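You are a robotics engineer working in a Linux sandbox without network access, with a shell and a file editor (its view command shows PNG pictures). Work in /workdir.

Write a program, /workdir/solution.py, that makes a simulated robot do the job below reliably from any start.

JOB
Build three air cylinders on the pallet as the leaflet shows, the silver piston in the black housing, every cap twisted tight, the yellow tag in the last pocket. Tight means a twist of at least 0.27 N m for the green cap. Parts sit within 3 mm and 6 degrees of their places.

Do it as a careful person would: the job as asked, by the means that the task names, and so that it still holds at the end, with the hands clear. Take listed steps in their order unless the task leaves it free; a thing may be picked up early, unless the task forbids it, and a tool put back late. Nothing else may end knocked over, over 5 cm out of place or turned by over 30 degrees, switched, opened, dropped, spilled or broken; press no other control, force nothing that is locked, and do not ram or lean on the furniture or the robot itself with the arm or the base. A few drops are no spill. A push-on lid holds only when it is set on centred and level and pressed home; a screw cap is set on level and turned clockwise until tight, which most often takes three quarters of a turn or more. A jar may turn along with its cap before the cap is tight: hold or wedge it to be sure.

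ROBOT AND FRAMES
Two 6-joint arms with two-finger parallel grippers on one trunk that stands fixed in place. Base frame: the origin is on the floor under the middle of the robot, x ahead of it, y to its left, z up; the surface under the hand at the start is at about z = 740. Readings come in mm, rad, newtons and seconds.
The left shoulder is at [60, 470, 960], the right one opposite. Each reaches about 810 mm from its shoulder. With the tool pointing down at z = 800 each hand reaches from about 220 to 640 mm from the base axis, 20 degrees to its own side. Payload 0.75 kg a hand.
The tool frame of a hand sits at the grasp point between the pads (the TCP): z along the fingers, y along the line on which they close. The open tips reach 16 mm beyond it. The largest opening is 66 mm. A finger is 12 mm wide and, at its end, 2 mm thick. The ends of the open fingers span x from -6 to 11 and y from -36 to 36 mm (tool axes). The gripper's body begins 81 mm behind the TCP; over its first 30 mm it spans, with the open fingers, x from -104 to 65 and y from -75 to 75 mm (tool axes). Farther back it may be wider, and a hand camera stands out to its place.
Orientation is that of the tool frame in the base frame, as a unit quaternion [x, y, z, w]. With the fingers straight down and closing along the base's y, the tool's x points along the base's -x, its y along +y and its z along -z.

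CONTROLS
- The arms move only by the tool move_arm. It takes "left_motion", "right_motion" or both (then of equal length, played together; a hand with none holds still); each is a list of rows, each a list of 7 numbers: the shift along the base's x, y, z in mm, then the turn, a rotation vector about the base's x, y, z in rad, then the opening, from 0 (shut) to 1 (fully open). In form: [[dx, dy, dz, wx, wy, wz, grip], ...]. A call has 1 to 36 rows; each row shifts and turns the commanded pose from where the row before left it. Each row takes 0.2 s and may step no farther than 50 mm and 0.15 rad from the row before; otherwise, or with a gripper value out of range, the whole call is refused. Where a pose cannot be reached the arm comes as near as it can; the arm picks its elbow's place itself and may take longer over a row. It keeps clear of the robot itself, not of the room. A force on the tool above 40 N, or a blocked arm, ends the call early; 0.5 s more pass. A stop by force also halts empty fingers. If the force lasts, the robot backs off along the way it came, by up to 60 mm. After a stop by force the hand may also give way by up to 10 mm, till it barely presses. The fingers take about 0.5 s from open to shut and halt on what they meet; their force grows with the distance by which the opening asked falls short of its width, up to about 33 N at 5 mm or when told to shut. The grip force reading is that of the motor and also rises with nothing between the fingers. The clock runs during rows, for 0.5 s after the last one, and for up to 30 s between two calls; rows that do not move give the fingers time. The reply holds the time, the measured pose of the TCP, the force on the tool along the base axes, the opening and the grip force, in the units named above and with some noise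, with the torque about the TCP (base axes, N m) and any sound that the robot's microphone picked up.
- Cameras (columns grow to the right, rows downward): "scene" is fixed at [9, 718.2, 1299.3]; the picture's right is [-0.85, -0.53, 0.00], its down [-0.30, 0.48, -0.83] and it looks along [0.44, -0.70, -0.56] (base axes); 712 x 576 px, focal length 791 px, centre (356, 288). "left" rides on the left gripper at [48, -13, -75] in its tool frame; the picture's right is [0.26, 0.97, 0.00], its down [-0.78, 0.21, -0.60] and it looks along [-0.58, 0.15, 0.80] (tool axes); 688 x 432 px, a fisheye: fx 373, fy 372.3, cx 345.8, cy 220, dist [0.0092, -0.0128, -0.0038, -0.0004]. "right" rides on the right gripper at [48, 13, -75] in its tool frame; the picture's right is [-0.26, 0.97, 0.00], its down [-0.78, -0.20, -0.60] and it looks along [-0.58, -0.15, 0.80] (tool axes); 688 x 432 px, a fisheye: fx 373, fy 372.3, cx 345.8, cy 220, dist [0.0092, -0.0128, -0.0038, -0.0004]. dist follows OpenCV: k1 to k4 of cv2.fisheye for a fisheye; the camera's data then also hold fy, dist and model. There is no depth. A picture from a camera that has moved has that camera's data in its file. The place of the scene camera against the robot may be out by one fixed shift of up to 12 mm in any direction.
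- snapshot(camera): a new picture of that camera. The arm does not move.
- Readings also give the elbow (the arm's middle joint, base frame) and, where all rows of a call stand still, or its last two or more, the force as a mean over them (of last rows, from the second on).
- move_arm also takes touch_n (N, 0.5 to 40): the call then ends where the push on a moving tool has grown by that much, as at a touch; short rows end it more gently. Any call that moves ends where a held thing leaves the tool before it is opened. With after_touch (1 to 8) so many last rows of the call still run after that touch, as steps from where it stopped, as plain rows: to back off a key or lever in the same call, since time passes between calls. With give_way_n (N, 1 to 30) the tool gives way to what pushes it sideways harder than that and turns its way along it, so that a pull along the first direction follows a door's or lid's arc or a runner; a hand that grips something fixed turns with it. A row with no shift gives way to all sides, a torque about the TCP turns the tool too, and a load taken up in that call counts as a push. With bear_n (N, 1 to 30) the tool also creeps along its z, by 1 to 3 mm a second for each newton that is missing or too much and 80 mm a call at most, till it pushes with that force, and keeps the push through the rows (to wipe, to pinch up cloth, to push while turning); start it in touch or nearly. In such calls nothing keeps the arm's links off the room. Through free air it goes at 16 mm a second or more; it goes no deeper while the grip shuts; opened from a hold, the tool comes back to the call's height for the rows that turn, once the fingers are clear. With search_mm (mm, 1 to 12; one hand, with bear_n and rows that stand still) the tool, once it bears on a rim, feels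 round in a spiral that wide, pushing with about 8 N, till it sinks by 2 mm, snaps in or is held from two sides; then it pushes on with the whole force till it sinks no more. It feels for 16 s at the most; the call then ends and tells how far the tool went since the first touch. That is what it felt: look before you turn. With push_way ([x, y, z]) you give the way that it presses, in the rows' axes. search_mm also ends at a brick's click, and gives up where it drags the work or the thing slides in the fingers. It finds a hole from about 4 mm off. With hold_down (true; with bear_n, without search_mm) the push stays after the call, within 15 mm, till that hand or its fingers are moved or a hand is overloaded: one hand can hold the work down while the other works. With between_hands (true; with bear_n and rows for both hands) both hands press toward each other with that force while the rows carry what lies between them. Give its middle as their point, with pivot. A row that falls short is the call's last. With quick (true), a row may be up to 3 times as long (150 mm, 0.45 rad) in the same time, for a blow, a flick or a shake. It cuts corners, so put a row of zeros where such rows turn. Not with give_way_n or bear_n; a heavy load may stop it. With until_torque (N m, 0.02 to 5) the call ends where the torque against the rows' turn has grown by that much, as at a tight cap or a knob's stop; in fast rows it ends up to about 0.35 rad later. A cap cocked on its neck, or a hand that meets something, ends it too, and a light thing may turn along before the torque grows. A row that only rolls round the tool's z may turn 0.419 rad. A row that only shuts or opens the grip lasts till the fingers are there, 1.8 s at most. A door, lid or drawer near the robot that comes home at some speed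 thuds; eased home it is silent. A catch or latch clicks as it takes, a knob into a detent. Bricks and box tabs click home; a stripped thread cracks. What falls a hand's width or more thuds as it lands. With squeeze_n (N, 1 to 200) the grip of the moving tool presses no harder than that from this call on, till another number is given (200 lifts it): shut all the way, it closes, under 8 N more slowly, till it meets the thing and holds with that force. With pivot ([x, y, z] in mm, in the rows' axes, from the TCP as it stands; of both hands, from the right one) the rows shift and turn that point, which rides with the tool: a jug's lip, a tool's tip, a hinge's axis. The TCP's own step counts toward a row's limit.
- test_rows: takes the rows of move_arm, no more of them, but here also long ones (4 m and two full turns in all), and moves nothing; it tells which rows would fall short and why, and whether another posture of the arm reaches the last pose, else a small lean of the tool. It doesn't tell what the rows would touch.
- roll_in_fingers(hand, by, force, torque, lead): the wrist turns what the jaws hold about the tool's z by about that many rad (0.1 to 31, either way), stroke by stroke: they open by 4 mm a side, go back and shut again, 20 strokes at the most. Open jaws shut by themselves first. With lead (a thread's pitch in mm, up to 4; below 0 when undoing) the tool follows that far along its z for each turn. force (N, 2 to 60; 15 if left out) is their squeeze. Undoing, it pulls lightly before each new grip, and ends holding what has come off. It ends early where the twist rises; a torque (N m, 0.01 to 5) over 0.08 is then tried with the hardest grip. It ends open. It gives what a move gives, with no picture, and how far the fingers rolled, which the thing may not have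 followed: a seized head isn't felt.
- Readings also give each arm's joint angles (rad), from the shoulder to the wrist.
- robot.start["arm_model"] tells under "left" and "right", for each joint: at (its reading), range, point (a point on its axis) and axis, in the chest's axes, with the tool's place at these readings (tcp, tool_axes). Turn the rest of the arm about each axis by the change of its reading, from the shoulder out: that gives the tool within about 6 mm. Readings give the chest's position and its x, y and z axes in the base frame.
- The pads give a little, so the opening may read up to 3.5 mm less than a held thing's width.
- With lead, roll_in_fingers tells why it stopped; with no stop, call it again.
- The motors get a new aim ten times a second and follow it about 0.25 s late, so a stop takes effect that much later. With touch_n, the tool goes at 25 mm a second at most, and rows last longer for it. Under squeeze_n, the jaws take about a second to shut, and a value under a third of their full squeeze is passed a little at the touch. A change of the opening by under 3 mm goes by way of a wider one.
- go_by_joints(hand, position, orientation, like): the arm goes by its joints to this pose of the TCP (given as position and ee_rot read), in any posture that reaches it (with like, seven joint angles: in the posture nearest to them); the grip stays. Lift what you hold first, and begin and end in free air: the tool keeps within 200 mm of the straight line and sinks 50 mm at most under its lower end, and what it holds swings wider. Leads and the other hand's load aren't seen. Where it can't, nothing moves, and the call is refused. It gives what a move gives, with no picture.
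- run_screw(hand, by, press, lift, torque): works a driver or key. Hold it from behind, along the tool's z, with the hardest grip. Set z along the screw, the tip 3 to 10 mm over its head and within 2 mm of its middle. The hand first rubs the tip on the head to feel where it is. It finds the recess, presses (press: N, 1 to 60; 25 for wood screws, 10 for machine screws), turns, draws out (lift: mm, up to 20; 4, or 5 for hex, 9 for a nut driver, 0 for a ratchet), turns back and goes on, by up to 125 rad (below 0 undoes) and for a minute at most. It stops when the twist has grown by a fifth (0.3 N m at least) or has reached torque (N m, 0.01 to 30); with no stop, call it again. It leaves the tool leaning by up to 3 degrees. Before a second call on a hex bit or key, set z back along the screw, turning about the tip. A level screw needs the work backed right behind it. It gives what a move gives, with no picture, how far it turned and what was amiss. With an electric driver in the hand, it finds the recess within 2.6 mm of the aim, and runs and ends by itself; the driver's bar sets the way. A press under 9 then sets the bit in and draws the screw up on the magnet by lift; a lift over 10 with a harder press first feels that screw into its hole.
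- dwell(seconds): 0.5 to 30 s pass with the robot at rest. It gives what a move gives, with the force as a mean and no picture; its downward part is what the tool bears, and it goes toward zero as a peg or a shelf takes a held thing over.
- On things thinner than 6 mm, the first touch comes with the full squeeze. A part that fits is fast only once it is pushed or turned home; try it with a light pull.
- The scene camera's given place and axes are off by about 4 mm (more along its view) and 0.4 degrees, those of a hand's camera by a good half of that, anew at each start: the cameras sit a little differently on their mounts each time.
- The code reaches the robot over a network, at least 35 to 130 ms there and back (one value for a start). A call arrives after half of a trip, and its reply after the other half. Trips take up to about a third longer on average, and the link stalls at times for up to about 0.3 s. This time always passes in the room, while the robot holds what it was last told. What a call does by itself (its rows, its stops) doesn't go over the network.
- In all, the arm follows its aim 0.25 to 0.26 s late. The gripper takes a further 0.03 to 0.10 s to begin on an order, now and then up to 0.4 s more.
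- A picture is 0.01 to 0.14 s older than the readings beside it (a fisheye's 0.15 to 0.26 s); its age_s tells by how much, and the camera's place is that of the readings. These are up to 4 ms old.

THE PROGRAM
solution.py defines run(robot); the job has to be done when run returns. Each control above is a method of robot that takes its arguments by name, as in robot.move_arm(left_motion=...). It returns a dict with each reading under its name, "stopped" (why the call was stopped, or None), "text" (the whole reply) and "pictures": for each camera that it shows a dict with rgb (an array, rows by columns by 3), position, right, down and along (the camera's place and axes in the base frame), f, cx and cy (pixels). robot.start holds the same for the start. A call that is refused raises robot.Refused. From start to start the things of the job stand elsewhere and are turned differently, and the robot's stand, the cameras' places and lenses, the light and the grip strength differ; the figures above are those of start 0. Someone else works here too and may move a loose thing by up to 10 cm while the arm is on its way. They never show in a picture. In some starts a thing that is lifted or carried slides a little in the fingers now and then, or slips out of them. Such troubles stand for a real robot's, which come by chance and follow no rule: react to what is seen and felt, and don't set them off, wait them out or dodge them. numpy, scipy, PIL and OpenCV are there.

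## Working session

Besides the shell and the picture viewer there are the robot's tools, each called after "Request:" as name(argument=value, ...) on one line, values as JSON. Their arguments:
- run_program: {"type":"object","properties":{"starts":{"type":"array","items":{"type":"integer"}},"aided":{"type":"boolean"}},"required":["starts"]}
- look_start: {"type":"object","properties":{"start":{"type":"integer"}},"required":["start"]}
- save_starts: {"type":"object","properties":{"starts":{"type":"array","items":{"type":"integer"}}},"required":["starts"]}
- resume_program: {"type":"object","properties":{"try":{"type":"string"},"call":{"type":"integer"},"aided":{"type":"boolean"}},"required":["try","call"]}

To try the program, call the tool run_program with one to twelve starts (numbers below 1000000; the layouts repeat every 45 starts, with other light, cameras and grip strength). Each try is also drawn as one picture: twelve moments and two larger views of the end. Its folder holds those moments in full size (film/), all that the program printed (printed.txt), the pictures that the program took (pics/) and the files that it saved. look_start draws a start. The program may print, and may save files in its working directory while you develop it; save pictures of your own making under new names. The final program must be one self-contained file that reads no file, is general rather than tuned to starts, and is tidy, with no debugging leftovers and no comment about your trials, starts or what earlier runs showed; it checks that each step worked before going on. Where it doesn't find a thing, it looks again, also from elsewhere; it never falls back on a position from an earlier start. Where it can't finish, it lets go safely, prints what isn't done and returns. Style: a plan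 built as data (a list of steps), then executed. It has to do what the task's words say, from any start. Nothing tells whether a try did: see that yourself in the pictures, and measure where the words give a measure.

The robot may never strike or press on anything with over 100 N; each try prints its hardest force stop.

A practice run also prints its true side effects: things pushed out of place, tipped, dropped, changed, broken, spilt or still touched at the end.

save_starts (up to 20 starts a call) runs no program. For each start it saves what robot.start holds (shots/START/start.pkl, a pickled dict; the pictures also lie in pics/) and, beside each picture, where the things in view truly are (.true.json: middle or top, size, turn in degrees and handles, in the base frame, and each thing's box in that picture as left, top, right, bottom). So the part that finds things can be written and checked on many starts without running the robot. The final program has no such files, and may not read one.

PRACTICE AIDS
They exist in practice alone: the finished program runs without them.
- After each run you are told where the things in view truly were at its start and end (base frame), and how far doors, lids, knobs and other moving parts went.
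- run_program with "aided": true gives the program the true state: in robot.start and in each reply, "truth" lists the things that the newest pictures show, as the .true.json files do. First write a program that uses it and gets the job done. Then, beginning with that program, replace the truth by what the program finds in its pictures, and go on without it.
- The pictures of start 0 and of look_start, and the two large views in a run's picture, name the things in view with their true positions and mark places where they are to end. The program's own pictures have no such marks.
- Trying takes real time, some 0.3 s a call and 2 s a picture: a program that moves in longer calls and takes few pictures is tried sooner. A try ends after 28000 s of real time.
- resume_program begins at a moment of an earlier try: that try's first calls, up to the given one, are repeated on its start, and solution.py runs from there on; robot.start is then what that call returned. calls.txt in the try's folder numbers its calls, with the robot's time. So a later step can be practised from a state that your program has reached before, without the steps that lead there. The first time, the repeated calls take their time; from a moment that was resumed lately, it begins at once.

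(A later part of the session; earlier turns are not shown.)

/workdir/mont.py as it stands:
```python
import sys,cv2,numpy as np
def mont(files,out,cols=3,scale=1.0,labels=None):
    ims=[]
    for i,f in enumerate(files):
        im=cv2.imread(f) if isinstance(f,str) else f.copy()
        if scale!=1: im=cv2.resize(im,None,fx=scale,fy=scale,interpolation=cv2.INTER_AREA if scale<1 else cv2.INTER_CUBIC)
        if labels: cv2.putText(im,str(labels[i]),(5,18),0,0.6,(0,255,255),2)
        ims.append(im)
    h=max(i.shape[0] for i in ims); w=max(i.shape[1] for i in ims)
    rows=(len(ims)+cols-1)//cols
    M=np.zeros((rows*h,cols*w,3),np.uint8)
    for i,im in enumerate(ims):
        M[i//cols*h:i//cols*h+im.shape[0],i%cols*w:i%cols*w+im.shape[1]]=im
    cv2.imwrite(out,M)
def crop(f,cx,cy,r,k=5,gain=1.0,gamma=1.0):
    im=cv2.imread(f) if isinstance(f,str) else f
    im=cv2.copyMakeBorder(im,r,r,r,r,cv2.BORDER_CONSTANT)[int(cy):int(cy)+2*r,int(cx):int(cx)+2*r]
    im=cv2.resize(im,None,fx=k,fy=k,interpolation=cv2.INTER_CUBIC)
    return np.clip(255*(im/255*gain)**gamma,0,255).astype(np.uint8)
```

Request:
run_program(starts=[1016,1017,1018,1019,1020,1021,1022,1023,1024,1025,1026,1027])

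```text
start 1016: the program ran to its end; ended at 1161 s after 760 calls; force stops 0; side effects: none; picture: runs/048_start1016/film.png
truly, at the start (base frame, mm): assembly pallet middle [467.0, 70.0, 757.0], turned 81.0 degrees; red housing middle [415.0, 303.0, 752.0], turned -165.0 degrees; black piston middle [386.0, -149.0, 750.0], turned -133.0 degrees; bronze spring middle [532.0, -157.0, 748.0], turned -99.0 degrees; black housing middle [614.0, -3.0, 752.0], turned -142.0 degrees; silver piston middle [367.0, 96.0, 750.0], turned 113.0 degrees; bronze spring middle [374.0, -50.0, 748.0], turned 38.0 degrees; silver housing middle [304.0, 117.0, 752.0], turned -73.0 degrees; black piston middle [487.0, -132.0, 750.0], turned -36.0 degrees; bronze spring middle [578.0, 84.0, 748.0], turned -107.0 degrees; yellow data tag middle [286.0, 215.0, 749.0], turned -63.0 degrees; green cap middle [454.0, 215.0, 765.0], turned -84.0 degrees; green cap middle [526.0, 222.0, 765.0], turned -84.0 degrees; green cap middle [597.0, 229.0, 765.0], turned -84.0 degrees; piston holder middle [440.0, -95.0, 750.0], turned -90.0 degrees; cap holder middle [526.0, 222.0, 752.0], turned -84.0 degrees
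truly, at the end (base frame, mm): assembly pallet middle [466.0, 70.0, 757.0], turned 81.0 degrees; red housing middle [423.0, 18.0, 783.0], turned 134.0 degrees; black piston middle [423.0, 18.0, 784.0], turned 50.0 degrees; bronze spring middle [423.0, 16.0, 786.0], turned -86.0 degrees; black housing middle [440.0, 135.0, 783.0], turned -51.0 degrees; silver housing middle [510.0, 124.0, 783.0], turned -87.0 degrees; black piston middle [510.0, 125.0, 784.0], turned -97.0 degrees; bronze spring middle [511.0, 125.0, 786.0], turned 147.0 degrees; yellow data tag middle [493.0, 6.0, 780.0], turned -153.0 degrees; green cap middle [440.0, 135.0, 796.0], turned 174.0 degrees; green cap middle [423.0, 18.0, 796.0], turned 97.0 degrees; green cap middle [510.0, 124.0, 796.0], turned 46.0 degrees; piston holder middle [440.0, -95.0, 750.0], turned -90.0 degrees; cap holder middle [525.0, 222.0, 752.0], turned -84.0 degrees; red t-shirt middle [533.0, 418.0, 764.0]
the cap turns but does not take; trying again
the cap turns but does not take; trying again
fit the yellow tag (front left pocket): no yellow tag could be taken where one had been seen

start 1017: the program ran to its end; ended at 909 s after 651 calls; force stops 0; side effects: none; picture: runs/048_start1017/film.png
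truly, at the start (base frame, mm): assembly pallet middle [499.0, 168.0, 757.0], turned -93.0 degrees; red housing middle [404.0, 396.0, 752.0], turned -103.0 degrees; black piston middle [341.0, -17.0, 750.0], turned 10.0 degrees; bronze spring middle [326.0, 22.0, 762.0], turned -4.0 degrees; black housing middle [292.0, 188.0, 752.0], turned -101.0 degrees; silver piston middle [549.0, 3.0, 764.0], turned 82.0 degrees; bronze spring middle [409.0, -39.0, 748.0], turned 27.0 degrees; silver housing middle [378.0, 159.0, 752.0], turned -105.0 degrees; black piston middle [610.0, 187.0, 750.0], turned -16.0 degrees; bronze spring middle [591.0, 43.0, 748.0], turned -112.0 degrees; yellow data tag middle [336.0, 250.0, 749.0], turned 172.0 degrees; green cap middle [414.0, 308.0, 765.0], turned -88.0 degrees; green cap middle [486.0, 311.0, 765.0], turned -88.0 degrees; green cap middle [558.0, 313.0, 765.0], turned -88.0 degrees; piston holder middle [433.0, 16.0, 750.0], turned -93.0 degrees; cap holder middle [486.0, 311.0, 752.0], turned -88.0 degrees
truly, at the end (base frame, mm): assembly pallet middle [499.0, 167.0, 757.0], turned -93.0 degrees; red housing middle [537.0, 225.0, 783.0], turned -104.0 degrees; black piston middle [460.0, 109.0, 784.0], turned 11.0 degrees; bronze spring middle [536.0, 226.0, 786.0], turned 25.0 degrees; black housing middle [530.0, 106.0, 783.0], turned 154.0 degrees; bronze spring middle [530.0, 107.0, 786.0], turned -16.0 degrees; silver housing middle [460.0, 110.0, 783.0], turned -90.0 degrees; bronze spring middle [460.0, 110.0, 786.0], turned -52.0 degrees; yellow data tag middle [469.0, 228.0, 780.0], turned 173.0 degrees; green cap middle [537.0, 225.0, 796.0], turned -104.0 degrees; green cap middle [460.0, 110.0, 796.0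], turned 143.0 degrees; green cap middle [530.0, 106.0, 796.0], turned 153.0 degrees; piston holder middle [433.0, 16.0, 750.0], turned -93.0 degrees; red t-shirt middle [533.0, 518.0, 764.0]; cap holder middle [485.0, 311.0, 752.0], turned -88.0 degrees
the cap turns but does not take; trying again

start 1018: the program ran to its end; ended at 1078 s after 751 calls; force stops 0; side effects: none; picture: runs/048_start1018/film.png
truly, at the start (base frame, mm): assembly pallet middle [380.0, 60.0, 757.0], turned -90.0 degrees; red housing middle [236.0, 61.0, 752.0], turned 69.0 degrees; black piston middle [230.0, -111.0, 764.0], turned -24.0 degrees; bronze spring middle [510.0, -131.0, 748.0], turned 77.0 degrees; black housing middle [208.0, -9.0, 752.0], turned -85.0 degrees; silver piston middle [473.0, 53.0, 750.0], turned 87.0 degrees; bronze spring middle [342.0, -56.0, 748.0], turned -39.0 degrees; silver housing middle [275.0, -25.0, 752.0], turned -91.0 degrees; black piston middle [289.0, 143.0, 750.0], turned -174.0 degrees; bronze spring middle [289.0, -139.0, 748.0], turned 16.0 degrees; yellow data tag middle [240.0, 294.0, 749.0], turned -55.0 degrees; green cap middle [303.0, 198.0, 765.0], turned -90.0 degrees; green cap middle [375.0, 198.0, 765.0], turned -90.0 degrees; green cap middle [447.0, 198.0, 765.0], turned -90.0 degrees; cap holder middle [375.0, 198.0, 752.0], turned -90.0 degrees; piston holder middle [329.0, -105.0, 750.0], turned -91.0 degrees
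truly, at the end (base frame, mm): assembly pallet middle [381.0, 60.0, 757.0], turned -91.0 degrees; red housing middle [417.0, 119.0, 783.0], turned 83.0 degrees; black piston middle [345.0, -1.0, 784.0], turned -37.0 degrees; black housing middle [416.0, 0.0, 783.0], turned 22.0 degrees; silver housing middle [345.0, 0.0, 783.0], turned -90.0 degrees; black piston middle [417.0, 118.0, 784.0], turned 173.0 degrees; yellow data tag middle [346.0, 119.0, 780.0], turned -55.0 degrees; green cap middle [345.0, 0.0, 796.0], turned -158.0 degrees; green cap middle [417.0, 119.0, 796.0], turned -158.0 degrees; green cap middle [416.0, 0.0, 796.0], turned -97.0 degrees; cap holder middle [375.0, 199.0, 752.0], turned -90.0 degrees; piston holder middle [329.0, -105.0, 750.0], turned -91.0 degrees; red t-shirt middle [433.0, 418.0, 764.0]; leaflet middle [663.0, 100.0, 873.0], turned -91.0 degrees
fit the black housing (back right pocket): no black housing could be taken where one had been seen
fit the silver piston (back right pocket): the silver piston is no longer under the hand
the cap turns but does not take; trying again
the cap turns but does not take; trying again

start 1019: the program ran to its end; ended at 1090 s after 738 calls; force stops 0; side effects: none; picture: runs/048_start1019/film.png
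truly, at the start (base frame, mm): assembly pallet middle [480.0, 110.0, 757.0], turned -90.0 degrees; red housing middle [322.0, 96.0, 752.0], turned -27.0 degrees; black piston middle [424.0, -85.0, 750.0], turned -55.0 degrees; bronze spring middle [569.0, -63.0, 762.0], turned -161.0 degrees; black housing middle [593.0, 38.0, 752.0], turned -14.0 degrees; silver piston middle [462.0, -89.0, 750.0], turned 100.0 degrees; bronze spring middle [599.0, -74.0, 748.0], turned 86.0 degrees; silver housing middle [300.0, 199.0, 752.0], turned -81.0 degrees; black piston middle [380.0, 166.0, 750.0], turned 44.0 degrees; bronze spring middle [541.0, -120.0, 747.0], turned 34.0 degrees; yellow data tag middle [589.0, 145.0, 749.0], turned -1.0 degrees; green cap middle [355.0, 305.0, 765.0], turned -94.0 degrees; green cap middle [427.0, 300.0, 765.0], turned -94.0 degrees; green cap middle [499.0, 295.0, 765.0], turned -94.0 degrees; piston holder middle [440.0, -45.0, 750.0], turned -90.0 degrees; cap holder middle [427.0, 300.0, 752.0], turned -94.0 degrees
truly, at the end (base frame, mm): assembly pallet middle [479.0, 112.0, 757.0], turned -88.0 degrees; red housing middle [512.0, 172.0, 783.0], turned -7.0 degrees; black piston middle [447.0, 51.0, 784.0], turned -83.0 degrees; black housing middle [517.0, 53.0, 783.0], turned -57.0 degrees; silver housing middle [447.0, 51.0, 783.0], turned -4.0 degrees; bronze spring middle [446.0, 49.0, 786.0], turned -29.0 degrees; yellow data tag middle [443.0, 169.0, 780.0], turned 44.0 degrees; green cap middle [517.0, 53.0, 796.0], turned -58.0 degrees; green cap middle [512.0, 172.0, 796.0], turned 98.0 degrees; green cap middle [447.0, 51.0, 796.0], turned 116.0 degrees; piston holder middle [440.0, -45.0, 750.0], turned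 -90.0 degrees; cap holder middle [427.0, 300.0, 752.0], turned -94.0 degrees
the cap turns but does not take; trying again

start 1020: the program ran to its end; ended at 1011 s after 692 calls; force stops 0; side effects: none; picture: runs/048_start1020/film.png
truly, at the start (base frame, mm): assembly pallet middle [480.0, -40.0, 757.0], turned -90.0 degrees; red housing middle [331.0, -73.0, 752.0], turned 31.0 degrees; black piston middle [461.0, -150.0, 750.0], turned 177.0 degrees; bronze spring middle [355.0, -131.0, 748.0], turned -89.0 degrees; black housing middle [588.0, -45.0, 752.0], turned -5.0 degrees; silver piston middle [625.0, -256.0, 750.0], turned 105.0 degrees; bronze spring middle [485.0, -247.0, 748.0], turned -65.0 degrees; silver housing middle [345.0, 27.0, 752.0], turned -73.0 degrees; black piston middle [575.0, 54.0, 750.0], turned 12.0 degrees; bronze spring middle [573.0, -248.0, 748.0], turned 157.0 degrees; yellow data tag middle [300.0, 146.0, 749.0], turned -118.0 degrees; green cap middle [421.0, 163.0, 765.0], turned -93.0 degrees; green cap middle [493.0, 159.0, 765.0], turned -93.0 degrees; green cap middle [565.0, 156.0, 765.0], turned -93.0 degrees; piston holder middle [440.0, -195.0, 750.0], turned -90.0 degrees; cap holder middle [493.0, 159.0, 752.0], turned -93.0 degrees
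truly, at the end (base frame, mm): assembly pallet middle [480.0, -39.0, 757.0], turned -89.0 degrees; red housing middle [514.0, 20.0, 783.0], turned 31.0 degrees; black piston middle [447.0, -99.0, 784.0], turned -173.0 degrees; bronze spring middle [513.0, 22.0, 786.0], turned -74.0 degrees; black housing middle [516.0, -97.0, 783.0], turned 11.0 degrees; bronze spring middle [447.0, -98.0, 786.0], turned -64.0 degrees; silver housing middle [447.0, -98.0, 783.0], turned -27.0 degrees; black piston middle [514.0, 21.0, 784.0], turned 73.0 degrees; yellow data tag middle [445.0, 19.0, 780.0], turned -13.0 degrees; green cap middle [514.0, 20.0, 796.0], turned 152.0 degrees; green cap middle [516.0, -97.0, 796.0], turned 70.0 degrees; green cap middle [447.0, -98.0, 796.0], turned 88.0 degrees; piston holder middle [440.0, -195.0, 750.0], turned -90.0 degrees; cap holder middle [493.0, 160.0, 752.0], turned -93.0 degrees
the cap turns but does not take; trying again

start 1021: the program ran to its end; ended at 1073 s after 766 calls; force stops 0; side effects: none; picture: runs/048_start1021/film.png
truly, at the start (base frame, mm): assembly pallet middle [398.0, 41.0, 757.0], turned 10.0 degrees; red housing middle [540.0, 53.0, 752.0], turned -1.0 degrees; black piston middle [329.0, -190.0, 750.0], turned -118.0 degrees; bronze spring middle [558.0, -101.0, 748.0], turned 122.0 degrees; black housing middle [258.0, -58.0, 752.0], turned -54.0 degrees; silver piston middle [469.0, -100.0, 750.0], turned 11.0 degrees; bronze spring middle [377.0, -197.0, 748.0], turned 151.0 degrees; silver housing middle [255.0, 105.0, 752.0], turned -95.0 degrees; black piston middle [454.0, -166.0, 764.0], turned 63.0 degrees; bronze spring middle [338.0, -108.0, 748.0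], turned -82.0 degrees; yellow data tag middle [269.0, 226.0, 749.0], turned -72.0 degrees; green cap middle [365.0, 177.0, 765.0], turned -89.0 degrees; green cap middle [437.0, 179.0, 765.0], turned -89.0 degrees; green cap middle [509.0, 180.0, 765.0], turned -89.0 degrees; cap holder middle [437.0, 179.0, 752.0], turned -89.0 degrees; piston holder middle [390.0, -145.0, 750.0], turned -90.0 degrees
truly, at the end (base frame, mm): assembly pallet middle [398.0, 40.0, 757.0], turned 10.0 degrees; red housing middle [332.0, 64.0, 783.0], turned 29.0 degrees; bronze spring middle [331.0, 62.0, 786.0], turned 123.0 degrees; black housing middle [451.0, 85.0, 783.0], turned -55.0 degrees; silver housing middle [462.0, 16.0, 783.0], turned -27.0 degrees; yellow data tag middle [344.0, -5.0, 780.0], turned -27.0 degrees; green cap middle [332.0, 64.0, 796.0], turned 130.0 degrees; green cap middle [451.0, 85.0, 796.0], turned 162.0 degrees; green cap middle [462.0, 16.0, 796.0], turned -27.0 degrees; cap holder middle [437.0, 179.0, 752.0], turned -89.0 degrees; piston holder middle [390.0, -145.0, 750.0], turned -90.0 degrees; red t-shirt middle [483.0, 368.0, 764.0]; leaflet middle [718.0, 42.0, 873.0], turned -94.0 degrees
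the cap turns but does not take; trying again
the cap turns but does not take; trying again

start 1022: the program ran to its end; ended at 1002 s after 654 calls; force stops 0; side effects: none; picture: runs/048_start1022/film.png
truly, at the start (base frame, mm): assembly pallet middle [423.0, 2.0, 757.0], turned -92.0 degrees; red housing middle [262.0, -195.0, 752.0], turned 80.0 degrees; black piston middle [522.0, -202.0, 750.0], turned 174.0 degrees; bronze spring middle [413.0, -164.0, 748.0], turned -12.0 degrees; black housing middle [247.0, 18.0, 752.0], turned -93.0 degrees; silver piston middle [328.0, -17.0, 750.0], turned 109.0 degrees; bronze spring middle [568.0, -152.0, 748.0], turned -102.0 degrees; silver housing middle [544.0, 15.0, 752.0], turned -47.0 degrees; black piston middle [399.0, -215.0, 750.0], turned -115.0 degrees; bronze spring middle [349.0, -145.0, 762.0], turned 63.0 degrees; yellow data tag middle [282.0, 84.0, 749.0], turned 9.0 degrees; green cap middle [322.0, 195.0, 765.0], turned -94.0 degrees; green cap middle [393.0, 189.0, 765.0], turned -94.0 degrees; green cap middle [465.0, 184.0, 765.0], turned -94.0 degrees; cap holder middle [393.0, 189.0, 752.0], turned -94.0 degrees; piston holder middle [391.0, -130.0, 750.0], turned -90.0 degrees
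truly, at the end (base frame, mm): assembly pallet middle [423.0, 3.0, 757.0], turned -92.0 degrees; red housing middle [460.0, 61.0, 783.0], turned 19.0 degrees; bronze spring middle [387.0, -55.0, 786.0], turned 20.0 degrees; black housing middle [456.0, -57.0, 783.0], turned 102.0 degrees; silver housing middle [385.0, -55.0, 783.0], turned -4.0 degrees; black piston middle [386.0, -54.0, 784.0], turned -131.0 degrees; yellow data tag middle [389.0, 64.0, 780.0], turned 10.0 degrees; green cap middle [385.0, -55.0, 796.0], turned 119.0 degrees; green cap middle [456.0, -57.0, 796.0], turned -153.0 degrees; green cap middle [460.0, 61.0, 796.0], turned 141.0 degrees; cap holder middle [392.0, 190.0, 752.0], turned -95.0 degrees; piston holder middle [391.0, -130.0, 750.0], turned -90.0 degrees; red t-shirt middle [483.0, 368.0, 764.0]
the cap turns but does not take; trying again

start 1023: the program ran to its end; ended at 958 s after 635 calls; force stops 0; side effects: none; picture: runs/048_start1023/film.png
truly, at the start (base frame, mm): assembly pallet middle [409.0, -13.0, 757.0], turned -92.0 degrees; red housing middle [305.0, 10.0, 752.0], turned -90.0 degrees; black piston middle [551.0, -21.0, 750.0], turned -55.0 degrees; bronze spring middle [518.0, -79.0, 748.0], turned -21.0 degrees; black housing middle [237.0, -31.0, 752.0], turned -71.0 degrees; silver piston middle [314.0, -44.0, 750.0], turned -22.0 degrees; bronze spring middle [520.0, 23.0, 748.0], turned -172.0 degrees; silver housing middle [239.0, 63.0, 752.0], turned 26.0 degrees; black piston middle [288.0, -210.0, 750.0], turned -95.0 degrees; bronze spring middle [543.0, 149.0, 748.0], turned 45.0 degrees; yellow data tag middle [269.0, 183.0, 749.0], turned -93.0 degrees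; green cap middle [340.0, 176.0, 765.0], turned -75.0 degrees; green cap middle [409.0, 194.0, 765.0], turned -75.0 degrees; green cap middle [478.0, 213.0, 765.0], turned -75.0 degrees; piston holder middle [390.0, -145.0, 750.0], turned -90.0 degrees; cap holder middle [409.0, 194.0, 752.0], turned -75.0 degrees
truly, at the end (base frame, mm): assembly pallet middle [409.0, -14.0, 757.0], turned -92.0 degrees; red housing middle [446.0, 44.0, 783.0], turned -61.0 degrees; black piston middle [372.0, -72.0, 784.0], turned 4.0 degrees; black housing middle [442.0, -75.0, 783.0], turned 50.0 degrees; bronze spring middle [373.0, -71.0, 786.0], turned 156.0 degrees; silver housing middle [373.0, -72.0, 783.0], turned 128.0 degrees; yellow data tag middle [376.0, 46.0, 780.0], turned -92.0 degrees; green cap middle [373.0, -72.0, 796.0], turned -113.0 degrees; green cap middle [442.0, -75.0, 796.0], turned 156.0 degrees; green cap middle [446.0, 44.0, 796.0], turned -180.0 degrees; piston holder middle [390.0, -145.0, 750.0], turned -90.0 degrees; cap holder middle [409.0, 194.0, 752.0], turned -75.0 degrees; red t-shirt middle [483.0, 368.0, 764.0]
the cap turns but does not take; trying again

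start 1024: the program ran to its end; ended at 712 s after 446 calls; force stops 0; side effects: none; picture: runs/048_start1024/film.png
truly, at the start (base frame, mm): assembly pallet middle [435.0, 26.0, 757.0], turned -96.0 degrees; red housing middle [277.0, -10.0, 752.0], turned -105.0 degrees; black piston middle [329.0, -163.0, 764.0], turned -74.0 degrees; bronze spring middle [506.0, -105.0, 748.0], turned 90.0 degrees; black housing middle [282.0, -76.0, 752.0], turned 90.0 degrees; silver piston middle [537.0, -8.0, 750.0], turned 161.0 degrees; bronze spring middle [558.0, -39.0, 748.0], turned -112.0 degrees; silver housing middle [307.0, 79.0, 752.0], turned 173.0 degrees; black piston middle [533.0, -225.0, 744.0], turned 160.0 degrees; bronze spring middle [547.0, 138.0, 748.0], turned 60.0 degrees; yellow data tag middle [239.0, 79.0, 749.0], turned -87.0 degrees; green cap middle [334.0, 174.0, 765.0], turned -82.0 degrees; green cap middle [405.0, 184.0, 765.0], turned -82.0 degrees; green cap middle [477.0, 194.0, 765.0], turned -82.0 degrees; piston holder middle [389.0, -153.0, 750.0], turned -93.0 degrees; cap holder middle [405.0, 184.0, 752.0], turned -82.0 degrees
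truly, at the end (base frame, mm): assembly pallet middle [435.0, 26.0, 757.0], turned -96.0 degrees; red housing middle [476.0, 81.0, 783.0], turned -92.0 degrees; black piston middle [476.0, 81.0, 784.0], turned -149.0 degrees; bronze spring middle [506.0, -105.0, 748.0], turned 90.0 degrees; black housing middle [464.0, -37.0, 783.0], turned 122.0 degrees; silver piston middle [463.0, -37.0, 784.0], turned -175.0 degrees; bronze spring middle [558.0, -39.0, 748.0], turned -112.0 degrees; silver housing middle [393.0, -29.0, 783.0], turned 173.0 degrees; black piston middle [567.0, -229.0, 734.0], turned -115.0 degrees; bronze spring middle [547.0, 138.0, 748.0], turned 60.0 degrees; yellow data tag middle [239.0, 79.0, 749.0], turned -87.0 degrees; green cap middle [334.0, 174.0, 765.0], turned -82.0 degrees; green cap middle [405.0, 184.0, 765.0], turned -82.0 degrees; green cap middle [477.0, 194.0, 765.0], turned -82.0 degrees; piston holder middle [389.0, -153.0, 750.0], turned -93.0 degrees; cap holder middle [405.0, 184.0, 752.0], turned -82.0 degrees
fit the black piston (front right pocket): no black piston could be taken where one had been seen
fit the black piston (front right pocket): no black piston could be taken where one had been seen
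fit the black piston (front right pocket): no black piston could be taken where one had been seen
fit the black piston (front right pocket): no black piston could be taken where one had been seen
fit the black piston (front right pocket): no black piston could be taken where one had been seen
fit the black piston (front right pocket): no black piston could be taken where one had been seen
fit the black piston (front right pocket): no black piston could be taken where one had been seen
fit the black piston (front right pocket): no black piston could be taken where one had been seen
not done: fit the black piston (front right pocket)
not done: fit the spring (back left pocket)
not done: fit the spring (back right pocket)
not done: fit the spring (front right pocket)
not done: fit the green cap (back left pocket)
not done: tighten the cylinder (back left pocket)
not done: fit the green cap (back right pocket)
not done: tighten the cylinder (back right pocket)
not done: fit the green cap (front right pocket)
not done: tighten the cylinder (front right pocket)
not done: fit the yellow tag (front left pocket)

start 1025: the program ran to its end; ended at 1050 s after 691 calls; force stops 0; side effects: none; picture: runs/048_start1025/film.png
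truly, at the start (base frame, mm): assembly pallet middle [453.0, 101.0, 757.0], turned 164.0 degrees; red housing middle [303.0, 105.0, 752.0], turned -93.0 degrees; black piston middle [321.0, 30.0, 750.0], turned -162.0 degrees; bronze spring middle [405.0, -79.0, 748.0], turned -139.0 degrees; black housing middle [252.0, 43.0, 752.0], turned -98.0 degrees; silver piston middle [391.0, 214.0, 750.0], turned 161.0 degrees; bronze spring middle [372.0, 9.0, 747.0], turned 173.0 degrees; silver housing middle [243.0, 131.0, 752.0], turned -100.0 degrees; black piston middle [302.0, -21.0, 764.0], turned -6.0 degrees; bronze spring middle [458.0, -97.0, 748.0], turned 18.0 degrees; yellow data tag middle [297.0, 278.0, 749.0], turned -97.0 degrees; green cap middle [394.0, 286.0, 765.0], turned -95.0 degrees; green cap middle [465.0, 280.0, 765.0], turned -95.0 degrees; green cap middle [537.0, 274.0, 765.0], turned -95.0 degrees; piston holder middle [390.0, -45.0, 750.0], turned -90.0 degrees; cap holder middle [465.0, 280.0, 752.0], turned -95.0 degrees
truly, at the end (base frame, mm): assembly pallet middle [451.0, 103.0, 757.0], turned 164.0 degrees; red housing middle [499.0, 52.0, 783.0], turned 99.0 degrees; bronze spring middle [384.0, 85.0, 786.0], turned -4.0 degrees; black housing middle [384.0, 86.0, 783.0], turned -82.0 degrees; bronze spring middle [404.0, 151.0, 786.0], turned -54.0 degrees; silver housing middle [404.0, 152.0, 783.0], turned -101.0 degrees; black piston middle [404.0, 153.0, 784.0], turned -21.0 degrees; yellow data tag middle [517.0, 120.0, 780.0], turned -22.0 degrees; green cap middle [404.0, 152.0, 796.0], turned 17.0 degrees; green cap middle [384.0, 86.0, 796.0], turned -82.0 degrees; green cap middle [499.0, 52.0, 796.0], turned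 -145.0 degrees; piston holder middle [390.0, -45.0, 750.0], turned -90.0 degrees; cap holder middle [465.0, 280.0, 752.0], turned -95.0 degrees; red t-shirt middle [483.0, 468.0, 764.0]
fit the spring (front right pocket): no spring could be taken where one had been seen
fit the spring (front right pocket): no spring could be taken where one had been seen

start 1026: the program ran to its end; ended at 906 s after 611 calls; force stops 0; side effects: none; picture: runs/048_start1026/film.png
truly, at the start (base frame, mm): assembly pallet middle [393.0, 53.0, 757.0], turned -92.0 degrees; red housing middle [223.0, 67.0, 752.0], turned -96.0 degrees; black piston middle [268.0, 12.0, 750.0], turned -78.0 degrees; bronze spring middle [520.0, 40.0, 748.0], turned -28.0 degrees; black housing middle [215.0, -17.0, 752.0], turned -79.0 degrees; silver piston middle [372.0, -58.0, 750.0], turned -10.0 degrees; bronze spring middle [433.0, -154.0, 748.0], turned -168.0 degrees; silver housing middle [354.0, 271.0, 752.0], turned -75.0 degrees; black piston middle [515.0, -118.0, 764.0], turned -155.0 degrees; bronze spring middle [524.0, 133.0, 748.0], turned -101.0 degrees; yellow data tag middle [249.0, 203.0, 749.0], turned -97.0 degrees; green cap middle [355.0, 200.0, 765.0], turned -94.0 degrees; green cap middle [427.0, 195.0, 765.0], turned -94.0 degrees; green cap middle [498.0, 190.0, 765.0], turned -94.0 degrees; cap holder middle [427.0, 195.0, 752.0], turned -94.0 degrees; piston holder middle [367.0, -93.0, 750.0], turned -93.0 degrees
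truly, at the end (base frame, mm): assembly pallet middle [393.0, 53.0, 757.0], turned -91.0 degrees; red housing middle [428.0, 112.0, 783.0], turned -96.0 degrees; black piston middle [428.0, 113.0, 784.0], turned -61.0 degrees; bronze spring middle [355.0, -3.0, 786.0], turned -33.0 degrees; black housing middle [426.0, -7.0, 783.0], turned 37.0 degrees; silver housing middle [356.0, -5.0, 783.0], turned 9.0 degrees; black piston middle [357.0, -5.0, 784.0], turned -86.0 degrees; yellow data tag middle [360.0, 112.0, 780.0], turned -82.0 degrees; green cap middle [428.0, 112.0, 796.0], turned -95.0 degrees; green cap middle [426.0, -7.0, 796.0], turned 157.0 degrees; green cap middle [356.0, -5.0, 796.0], turned -111.0 degrees; cap holder middle [427.0, 195.0, 752.0], turned -94.0 degrees; piston holder middle [367.0, -93.0, 750.0], turned -93.0 degrees; red t-shirt middle [433.0, 418.0, 764.0]; leaflet middle [657.0, 71.0, 873.0], turned -89.0 degrees
fit the black housing (back right pocket): the black housing is no longer under the hand
fit the black housing (back right pocket): no black housing could be taken where one had been seen

start 1027: the program ran to its end; ended at 965 s after 647 calls; force stops 0; side effects: none; picture: runs/048_start1027/film.png
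truly, at the start (base frame, mm): assembly pallet middle [438.0, 17.0, 757.0], turned -88.0 degrees; red housing middle [246.0, -57.0, 752.0], turned -150.0 degrees; black piston middle [337.0, -32.0, 750.0], turned -134.0 degrees; bronze spring middle [552.0, -7.0, 748.0], turned 117.0 degrees; black housing middle [551.0, -77.0, 752.0], turned -39.0 degrees; silver piston middle [448.0, -103.0, 750.0], turned -34.0 degrees; bronze spring middle [427.0, -163.0, 762.0], turned -162.0 degrees; silver housing middle [289.0, 78.0, 752.0], turned 128.0 degrees; black piston middle [518.0, -150.0, 764.0], turned 146.0 degrees; bronze spring middle [563.0, -186.0, 748.0], turned -2.0 degrees; yellow data tag middle [267.0, 199.0, 749.0], turned -80.0 degrees; green cap middle [396.0, 166.0, 765.0], turned -88.0 degrees; green cap middle [468.0, 168.0, 765.0], turned -88.0 degrees; green cap middle [540.0, 170.0, 765.0], turned -88.0 degrees; cap holder middle [468.0, 168.0, 752.0], turned -88.0 degrees; piston holder middle [374.0, -162.0, 750.0], turned -84.0 degrees
truly, at the end (base frame, mm): assembly pallet middle [438.0, 16.0, 757.0], turned -88.0 degrees; red housing middle [470.0, 77.0, 783.0], turned -122.0 degrees; black housing middle [476.0, -42.0, 783.0], turned -8.0 degrees; silver housing middle [406.0, -44.0, 783.0], turned -159.0 degrees; yellow data tag middle [400.0, 74.0, 780.0], turned -81.0 degrees; green cap middle [476.0, -42.0, 796.0], turned 110.0 degrees; green cap middle [470.0, 77.0, 796.0], turned -122.0 degrees; green cap middle [406.0, -44.0, 796.0], turned -176.0 degrees; cap holder middle [468.0, 169.0, 752.0], turned -88.0 degrees; piston holder middle [374.0, -162.0, 750.0], turned -84.0 degrees; red t-shirt middle [483.0, 368.0,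 764.0]; leaflet middle [699.0, 17.0, 873.0], turned -91.0 degrees
```

View /workdir/runs/048_start1024/film.png

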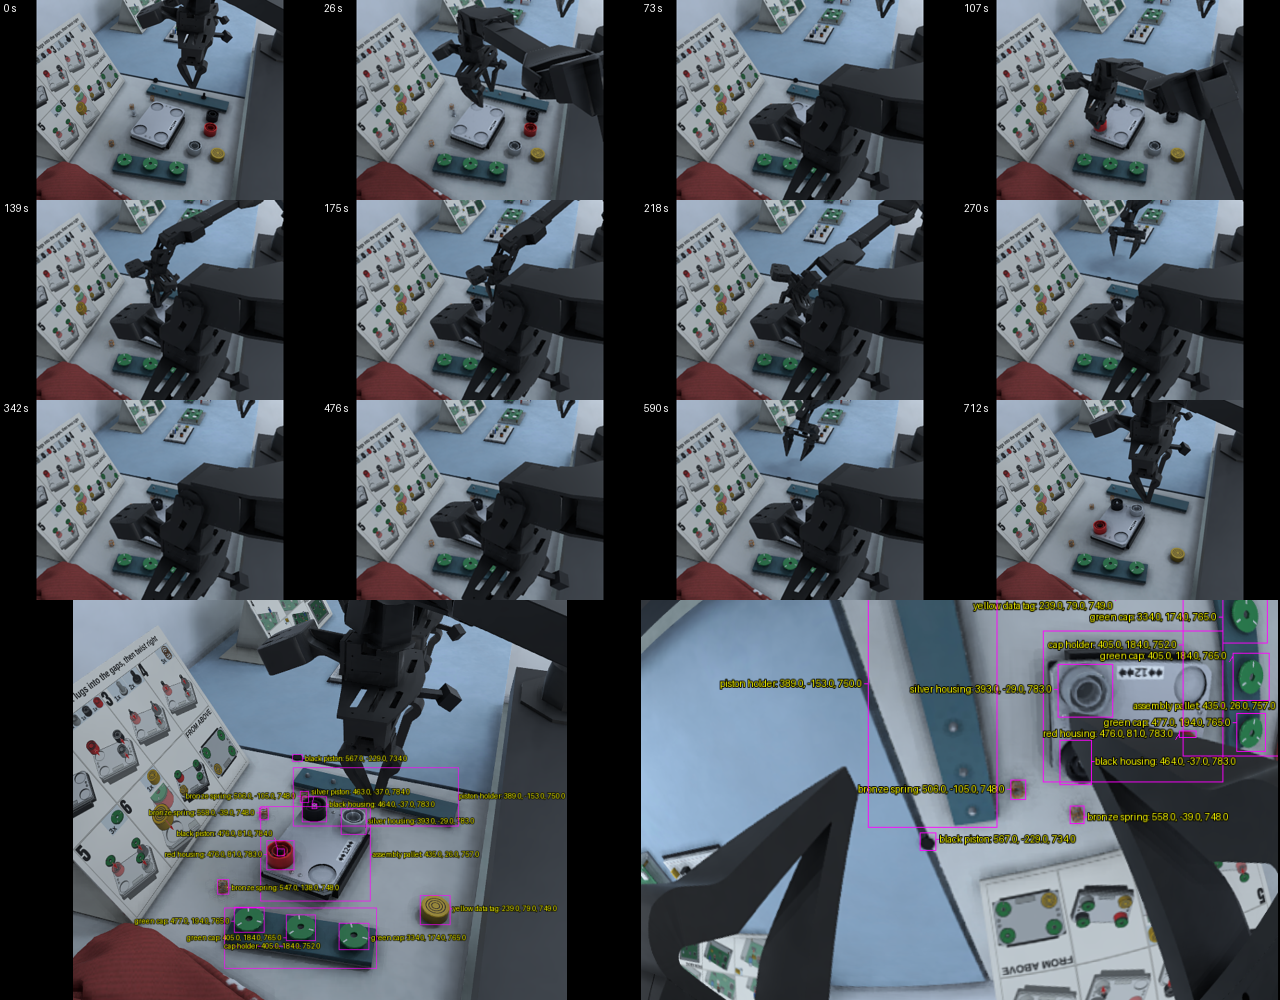

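```bash
cd /workdir; ls runs/048_start1024/ runs/048_start1024/film; ls runs/048_start1024/pics | wc -l; ls runs/048_start1024/pics | tail -40; sed -n 200,446p runs/048_start1024/calls.txt | cut -c1-140 | head -120; cat fp.py
```

```text
runs/048_start1024/:
calls.txt
film
film.png
pics
printed.txt
solution.py

runs/048_start1024/film:
00_0s.png
01_26s.png
02_73s.png
03_107s.png
04_139s.png
05_175s.png
06_218s.png
07_270s.png
08_342s.png
09_476s.png
10_590s.png
11_712s.png
272
438_right.json
438_right.png
440_right.json
440_right.png
443_left.json
443_left.png
445_left.json
445_left.png
447_left.json
447_left.png
449_left.json
449_left.png
451_left.json
451_left.png
454_right.json
454_right.png
457_right.json
457_right.png
459_right.json
459_right.png
470_right.json
470_right.png
472_right.json
472_right.png
474_right.json
474_right.png
476_right.json
476_right.png
478_right.json
478_right.png
481_left.json
481_left.png
483_left.json
483_left.png
486_left.json
486_left.png
488_left.json
488_left.png
490_left.json
490_left.png
200 319.5 s move_arm
201 320.5 s move_arm
202 321.9 s move_arm
203 323.2 s move_arm
204 324.6 s move_arm
205 329.6 s move_arm
206 329.6 s snapshot
207 331.6 s move_arm
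208 331.6 s snapshot
209 334.0 s move_arm
210 334.1 s snapshot
211 336.4 s move_arm
212 336.4 s snapshot
213 338.5 s move_arm
214 338.5 s snapshot
215 341.5 s move_arm
216 343.5 s move_arm
217 343.5 s snapshot
218 345.3 s move_arm
219 345.4 s snapshot
220 347.7 s move_arm
221 347.8 s snapshot
222 350.0 s move_arm
223 350.0 s snapshot
224 352.0 s move_arm
225 352.1 s snapshot
226 361.6 s move_arm
227 365.0 s move_arm
228 365.0 s snapshot
229 367.4 s move_arm
230 367.4 s snapshot
231 369.2 s move_arm
232 370.9 s move_arm
233 372.7 s move_arm
234 373.5 s move_arm
235 374.4 s move_arm
236 375.2 s move_arm
237 376.1 s move_arm
238 377.5 s move_arm
239 378.9 s move_arm
240 380.0 s move_arm
241 383.0 s move_arm
242 383.1 s snapshot
243 384.9 s move_arm
244 384.9 s snapshot
245 387.5 s move_arm
246 387.5 s snapshot
247 390.4 s move_arm
248 390.4 s snapshot
249 392.6 s move_arm
250 392.6 s snapshot
251 395.9 s move_arm
252 397.6 s move_arm
253 397.7 s snapshot
254 399.5 s move_arm
255 399.5 s snapshot
256 401.9 s move_arm
257 401.9 s snapshot
258 404.1 s move_arm
259 404.2 s snapshot
260 406.2 s move_arm
261 406.2 s snapshot
262 417.6 s move_arm
263 421.0 s move_arm
264 421.1 s snapshot
265 423.2 s move_arm
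266 423.3 s snapshot
267 425.1 s move_arm
268 426.9 s move_arm
269 428.8 s move_arm
270 430.6 s move_arm
271 432.0 s move_arm
272 432.7 s move_arm
273 433.7 s move_arm
274 434.4 s move_arm
275 435.4 s move_arm
276 436.8 s move_arm
277 438.1 s move_arm
278 439.1 s move_arm
279 442.3 s move_arm
280 442.3 s snapshot
281 444.3 s move_arm
282 444.4 s snapshot
283 446.8 s move_arm
284 446.8 s snapshot
285 449.0 s move_arm
286 449.1 s snapshot
287 451.1 s move_arm
288 451.1 s snapshot
289 454.3 s move_arm
290 456.3 s move_arm
291 456.4 s snapshot
292 458.3 s move_arm
293 458.4 s snapshot
294 460.8 s move_arm
295 460.9 s snapshot
296 463.1 s move_arm
297 463.1 s snapshot
298 465.1 s move_arm
299 465.2 s snapshot
300 476.1 s move_arm
301 480.2 s move_arm
302 480.3 s snapshot
303 482.4 s move_arm
304 482.5 s snapshot
305 484.3 s move_arm
306 485.6 s move_arm
307 486.4 s move_arm
308 487.4 s move_arm
309 488.1 s move_arm
310 489.1 s move_arm
311 490.4 s move_arm
312 491.8 s move_arm
313 492.8 s move_arm
314 496.9 s move_arm
315 497.0 s snapshot
316 498.8 s move_arm
317 498.8 s snapshot
318 501.4 s move_arm
319 501.5 s snapshot
"""fp.py RUN a b x y z [r maxdist]: crops of the program's own pictures about a point"""
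import sys,glob,json,cv2,numpy as np
from lib import *
from mont import *
def pics(run,a=0,b=10**6):
    fs=sorted(glob.glob(f'/workdir/runs/{run}/pics/*.json'),key=lambda f:int(f.split('/')[-1].split('_')[0]))
    for f in fs:
        n=int(f.split('/')[-1].split('_')[0])
        if not a<=n<=b or 'scene' in f or 'true' in f: continue
        d=json.load(open(f)); d['rgb']=cv2.imread(f[:-4]+'png')[...,::-1]; v=View(d); v.n=n; v.name=f.split('_')[-1][0]; yield v
if __name__=='__main__':
    run,a,b=sys.argv[1],int(sys.argv[2]),int(sys.argv[3]); p=np.array(sys.argv[4:7],float); r=int(sys.argv[7]) if len(sys.argv)>7 else 70; far=float(sys.argv[8]) if len(sys.argv)>8 else 175
    ims=[];lab=[]
    for v in pics(run,a,b):
        c=v.project(p)
        if v.shows(c) and norm(p-v.eye)<far: ims.append(cv2.resize(crop(v.rgb[...,::-1].copy(),*c,r,1,1.15,0.7),(180,180),interpolation=cv2.INTER_CUBIC)); lab.append(f'{v.n}{v.name}')
    print(len(ims)); mont(ims[:56],'v/a.png',8,1,lab)
```

```bash
cd /workdir && python fp.py 048_start1024 0 500 550 -227 740 90 260
```

```text
18
```

View /workdir/v/a.png

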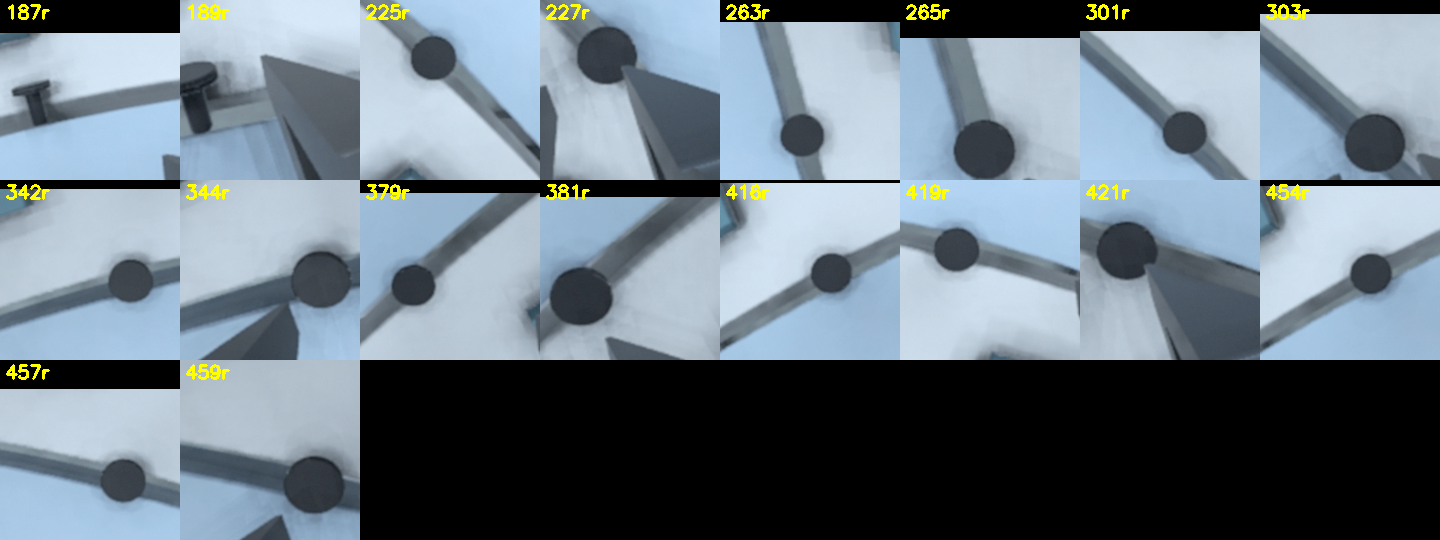

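```bash
cd /workdir && wc -l src/*.py && cat src/g_*.py
```

```text
   118 src/a_geometry.py
   232 src/b_view.py
   273 src/c_arm.py
   181 src/d_pallet.py
   297 src/e_parts.py
    56 src/f_room.py
    83 src/g_survey.py
   366 src/h_bench.py
   235 src/i_planner.py
   259 src/j_handling.py
   177 src/k_twist.py
   160 src/l_job.py
  2437 total


# ---------------------------------------------------------------------------- making out the bench

LEAFLET_LEAN, LEAFLET_LENGTH, LEAFLET_TOP = 26.8 * DEG, 297.0, 1010.0
PALLET_HALF, PALLET_CORNER = (79.0, 51.5), 7.0
RUNNERS_HALF, RUNNERS_TOP = (67.0, 64.0), 759.0  # the black strips along the pallet's long sides
HOLDER_TOP, PEG_TOP = 754.0, 761.0
TRUNK = Block(np.zeros(2), 836.0, half=(181.0, 400.0))


def find_leaflet(views, pallet):
    """The frame of the leaflet's board, x across and y up it: the plane on which its print is alike in all views."""
    prints = []
    for view in views:
        grey = np.log(view.colour.mean(2) + 0.05)
        detail = cv2.GaussianBlur(grey, (0, 0), 3) - cv2.GaussianBlur(grey, (0, 0), 9)
        prints.append(np.tanh(detail / 0.1) * cv2.erode(np.uint8(view.free), np.ones((21, 21))))
    board = np.mgrid[-240:241:8, 20:170:8, 0:1].reshape(3, -1).T

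    def frame(distance, yaw):
        return pose([pallet[0, 3] + distance, pallet[1, 3], TABLE],
                    rot_z(yaw) @ rot_y(LEAFLET_LEAN - np.pi / 2) @ rot_z(-np.pi / 2))

    def likeness(guess):
        pixels = [view.project(carry(frame(*guess), board)) for view in views]
        seen = np.array([sample(image, at) * view.shows(at) for view, image, at in zip(views, prints, pixels)])
        return np.sum(seen.sum(0) ** 2 - (seen ** 2).sum(0))

    distance, yaw = max(itertools.product(np.arange(60, 300, 8), np.arange(-20, 21, 4) * DEG), key=likeness)
    return frame(*max(itertools.product(distance + np.arange(-6, 7, 2), yaw + np.arange(-3, 4) * DEG), key=likeness))


def colour_map(views, colours, height):
    """For each cell, the share of the views in which it has one of these colours."""
    votes, count = 0, 0
    for view in views:
        covered, shown = mapped(view, np.float32(sum(colour.covers(view.colour) for colour in colours) > 0), height)
        votes, count = votes + covered * shown, count + shown
    return votes / np.maximum(count, 1)


def disc(radius):
    return cv2.getStructuringElement(cv2.MORPH_ELLIPSE, (int(2 * radius / CELL) | 1,) * 2)


def find_holders(views):
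    """The teal holders."""
    teal = cv2.morphologyEx(np.uint8(colour_map(views, [TEAL, GREENISH], HOLDER_TOP) > 0.45), cv2.MORPH_CLOSE, disc(18))
    teal = cv2.morphologyEx(teal, cv2.MORPH_OPEN, disc(12))
    holders = []
    for contour in cv2.findContours(teal, cv2.RETR_EXTERNAL, cv2.CHAIN_APPROX_NONE)[0]:
        centre, size, angle = cv2.minAreaRect(np.float32(MAP[contour[:, 0, 1], contour[:, 0, 0]]))
        if 35 < min(size) < 80 and max(size) > 90:
            holders.append(Block(np.array(centre), HOLDER_TOP, half=np.array(size) / 2, yaw=angle * DEG))
    return holders


def find_cloth(views):
    """Blocks that cover any red thing that is larger than a housing."""
    red = cv2.morphologyEx(np.uint8(colour_map(views, [REDDISH], 770) > 0.4), cv2.MORPH_CLOSE, disc(8))
    red = cv2.morphologyEx(red, cv2.MORPH_OPEN, disc(32))
    inward = CELL * cv2.distanceTransform(red, cv2.DIST_L2, 5)[::20, ::20]
    return [Block(place, TABLE + min(80, 40 + depth), 22)
            for place, depth in zip(MAP[::20, ::20][inward > 0], inward[inward > 0])]


def likely_places(views, kind, heights, allowed, count):
    """Places on the map where edges of all directions meet the kind's colour, the likeliest first."""
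    blur = (0, 0), (0.5 * kind.radius + 2) / CELL
    total, weight = 0, 0.5
    for view in views:
        colours, shown = mapped(view, view.colour, heights + kind.height / 2)
        slope = np.dstack(np.gradient(np.log(colours[..., 2 if kind is SPRING else 1] + 0.05)))
        slope = slope / (norm(slope) + 0.04)[..., None] * cv2.erode(np.uint8(shown), np.ones((3, 3)))[..., None]
        slope = slope[..., 0] + 1j * slope[..., 1]
        edges, straight = cv2.GaussianBlur(abs(slope) ** 2, *blur), slope ** 2
        knots = edges - np.hypot(cv2.GaussianBlur(straight.real, *blur), cv2.GaussianBlur(straight.imag, *blur))
        total = total + knots * cv2.GaussianBlur(np.float32(kind.colour.covers(colours) & shown), *blur)
        weight = weight + cv2.GaussianBlur(np.float32(shown), *blur) ** 2
    cue = allowed * total / weight
    peaks = (cue == cv2.dilate(cue, disc(kind.radius))) & (cue > max(0.02, 0.12 * cue.max()))
    return MAP[peaks][np.argsort(-cue[peaks])][:count]
```

```bash
cd /workdir && sed -n 160,205p runs/048_start1024/calls.txt | tr '\n' ';'; cat src/f_*.py
```

```text
160 258.6 s snapshot;161 260.4 s move_arm;162 262.5 s move_arm;163 263.3 s move_arm;164 264.3 s move_arm;165 265.0 s move_arm;166 266.0 s move_arm;167 267.3 s move_arm;168 268.9 s move_arm;169 269.9 s move_arm;170 274.2 s move_arm;171 274.3 s snapshot;172 276.3 s move_arm;173 276.5 s snapshot;174 278.9 s move_arm;175 278.9 s snapshot;176 281.3 s move_arm;177 281.4 s snapshot;178 283.5 s move_arm;179 283.6 s snapshot;180 286.8 s move_arm;181 288.6 s move_arm;182 288.6 s snapshot;183 290.6 s move_arm;184 290.6 s snapshot;185 293.0 s move_arm;186 293.1 s snapshot;187 295.3 s move_arm;188 295.3 s snapshot;189 297.3 s move_arm;190 297.4 s snapshot;191 306.4 s move_arm;192 311.4 s move_arm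;193 311.5 s snapshot;194 313.4 s move_arm;195 313.5 s snapshot;196 315.3 s move_arm;197 317.0 s move_arm;198 317.8 s move_arm;199 318.8 s move_arm;200 319.5 s move_arm;201 320.5 s move_arm;202 321.9 s move_arm;203 323.2 s move_arm;204 324.6 s move_arm;205 329.6 s move_arm;

# ---------------------------------------------------------------------------- room to move

def box_corners(x, y, z):
    return np.array(list(itertools.product(x, y, z)), float)


def along_edges(corners, step):
    """Points along the edges of the convex body with these corners."""
    edges = {tuple(sorted(pair)) for face in ConvexHull(corners).simplices for pair in itertools.combinations(face, 2)}
    return np.concatenate([np.linspace(corners[a], corners[b], int(2 + norm(corners[a] - corners[b]) / step))
                           for a, b in edges])


@functools.lru_cache(None)
def hand_points(side, opening):
    """Points on the fingers, their seats, the rail, the motor, both cameras and the wrist, in the tool's frame."""
    seat = box_corners((-20, 20), (0, 28), (-78, -58))
    fingers = [along_edges(body, step) for part, step in ((FINGER_BODY, 4), (FINGER_ROOT, 10), (seat, 16))
               for body in on_both_fingers(part, opening)]
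    rail = np.r_[box_corners((-18, 18), (-75, 75), (-101, -78)), box_corners((-33, 33), (-30, 30), (-101, -78))]
    bodies = [rail, box_corners((-60, 15), (-16, 16), (-137, -100)), box_corners((-110, -58), (-25, 25), (-142, -100)),
              box_corners((30, 65), (-24 * side, -2 * side), (-96, -73)),
              box_corners((-35, 35), (-35, 35), (-230, -140))]
    return np.unique(np.concatenate(fingers + [along_edges(body, 16) for body in bodies]).round(1), axis=0)


@dataclass
class Block:
    """Something that stands in the way: an upright box with rounded corners, or a cylinder."""
    centre: np.ndarray
    top: float
    radius: float = 0.0
    half: tuple = (0.0, 0.0)
    yaw: float = 0.0

    @property
    def row(self):
        return [*self.centre[:2], *self.half, self.yaw, self.radius, self.top]

    def aside(self, points):
        """How far each point lies beside it."""
        return beside(points, *self.row[:-1])


def beside(points, x, y, half_x, half_y, yaw, radius):
    local = (points[..., 0] - x + 1j * (points[..., 1] - y)) * np.exp(-1j * yaw)
    along, across = abs(local.real) - half_x, abs(local.imag) - half_y
    return np.hypot(np.maximum(along, 0), np.maximum(across, 0)) + np.minimum(np.maximum(along, across), 0) - radius


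def distances(points, blocks):
    """The distance of each point from each of the blocks, which are given as rows."""
    aside, above = beside(points[:, None], *blocks.T[:-1]), points[:, 2:] - blocks[:, -1]
    return np.hypot(np.maximum(aside, 0), np.maximum(above, 0)) + np.minimum(np.maximum(aside, above), 0)
```

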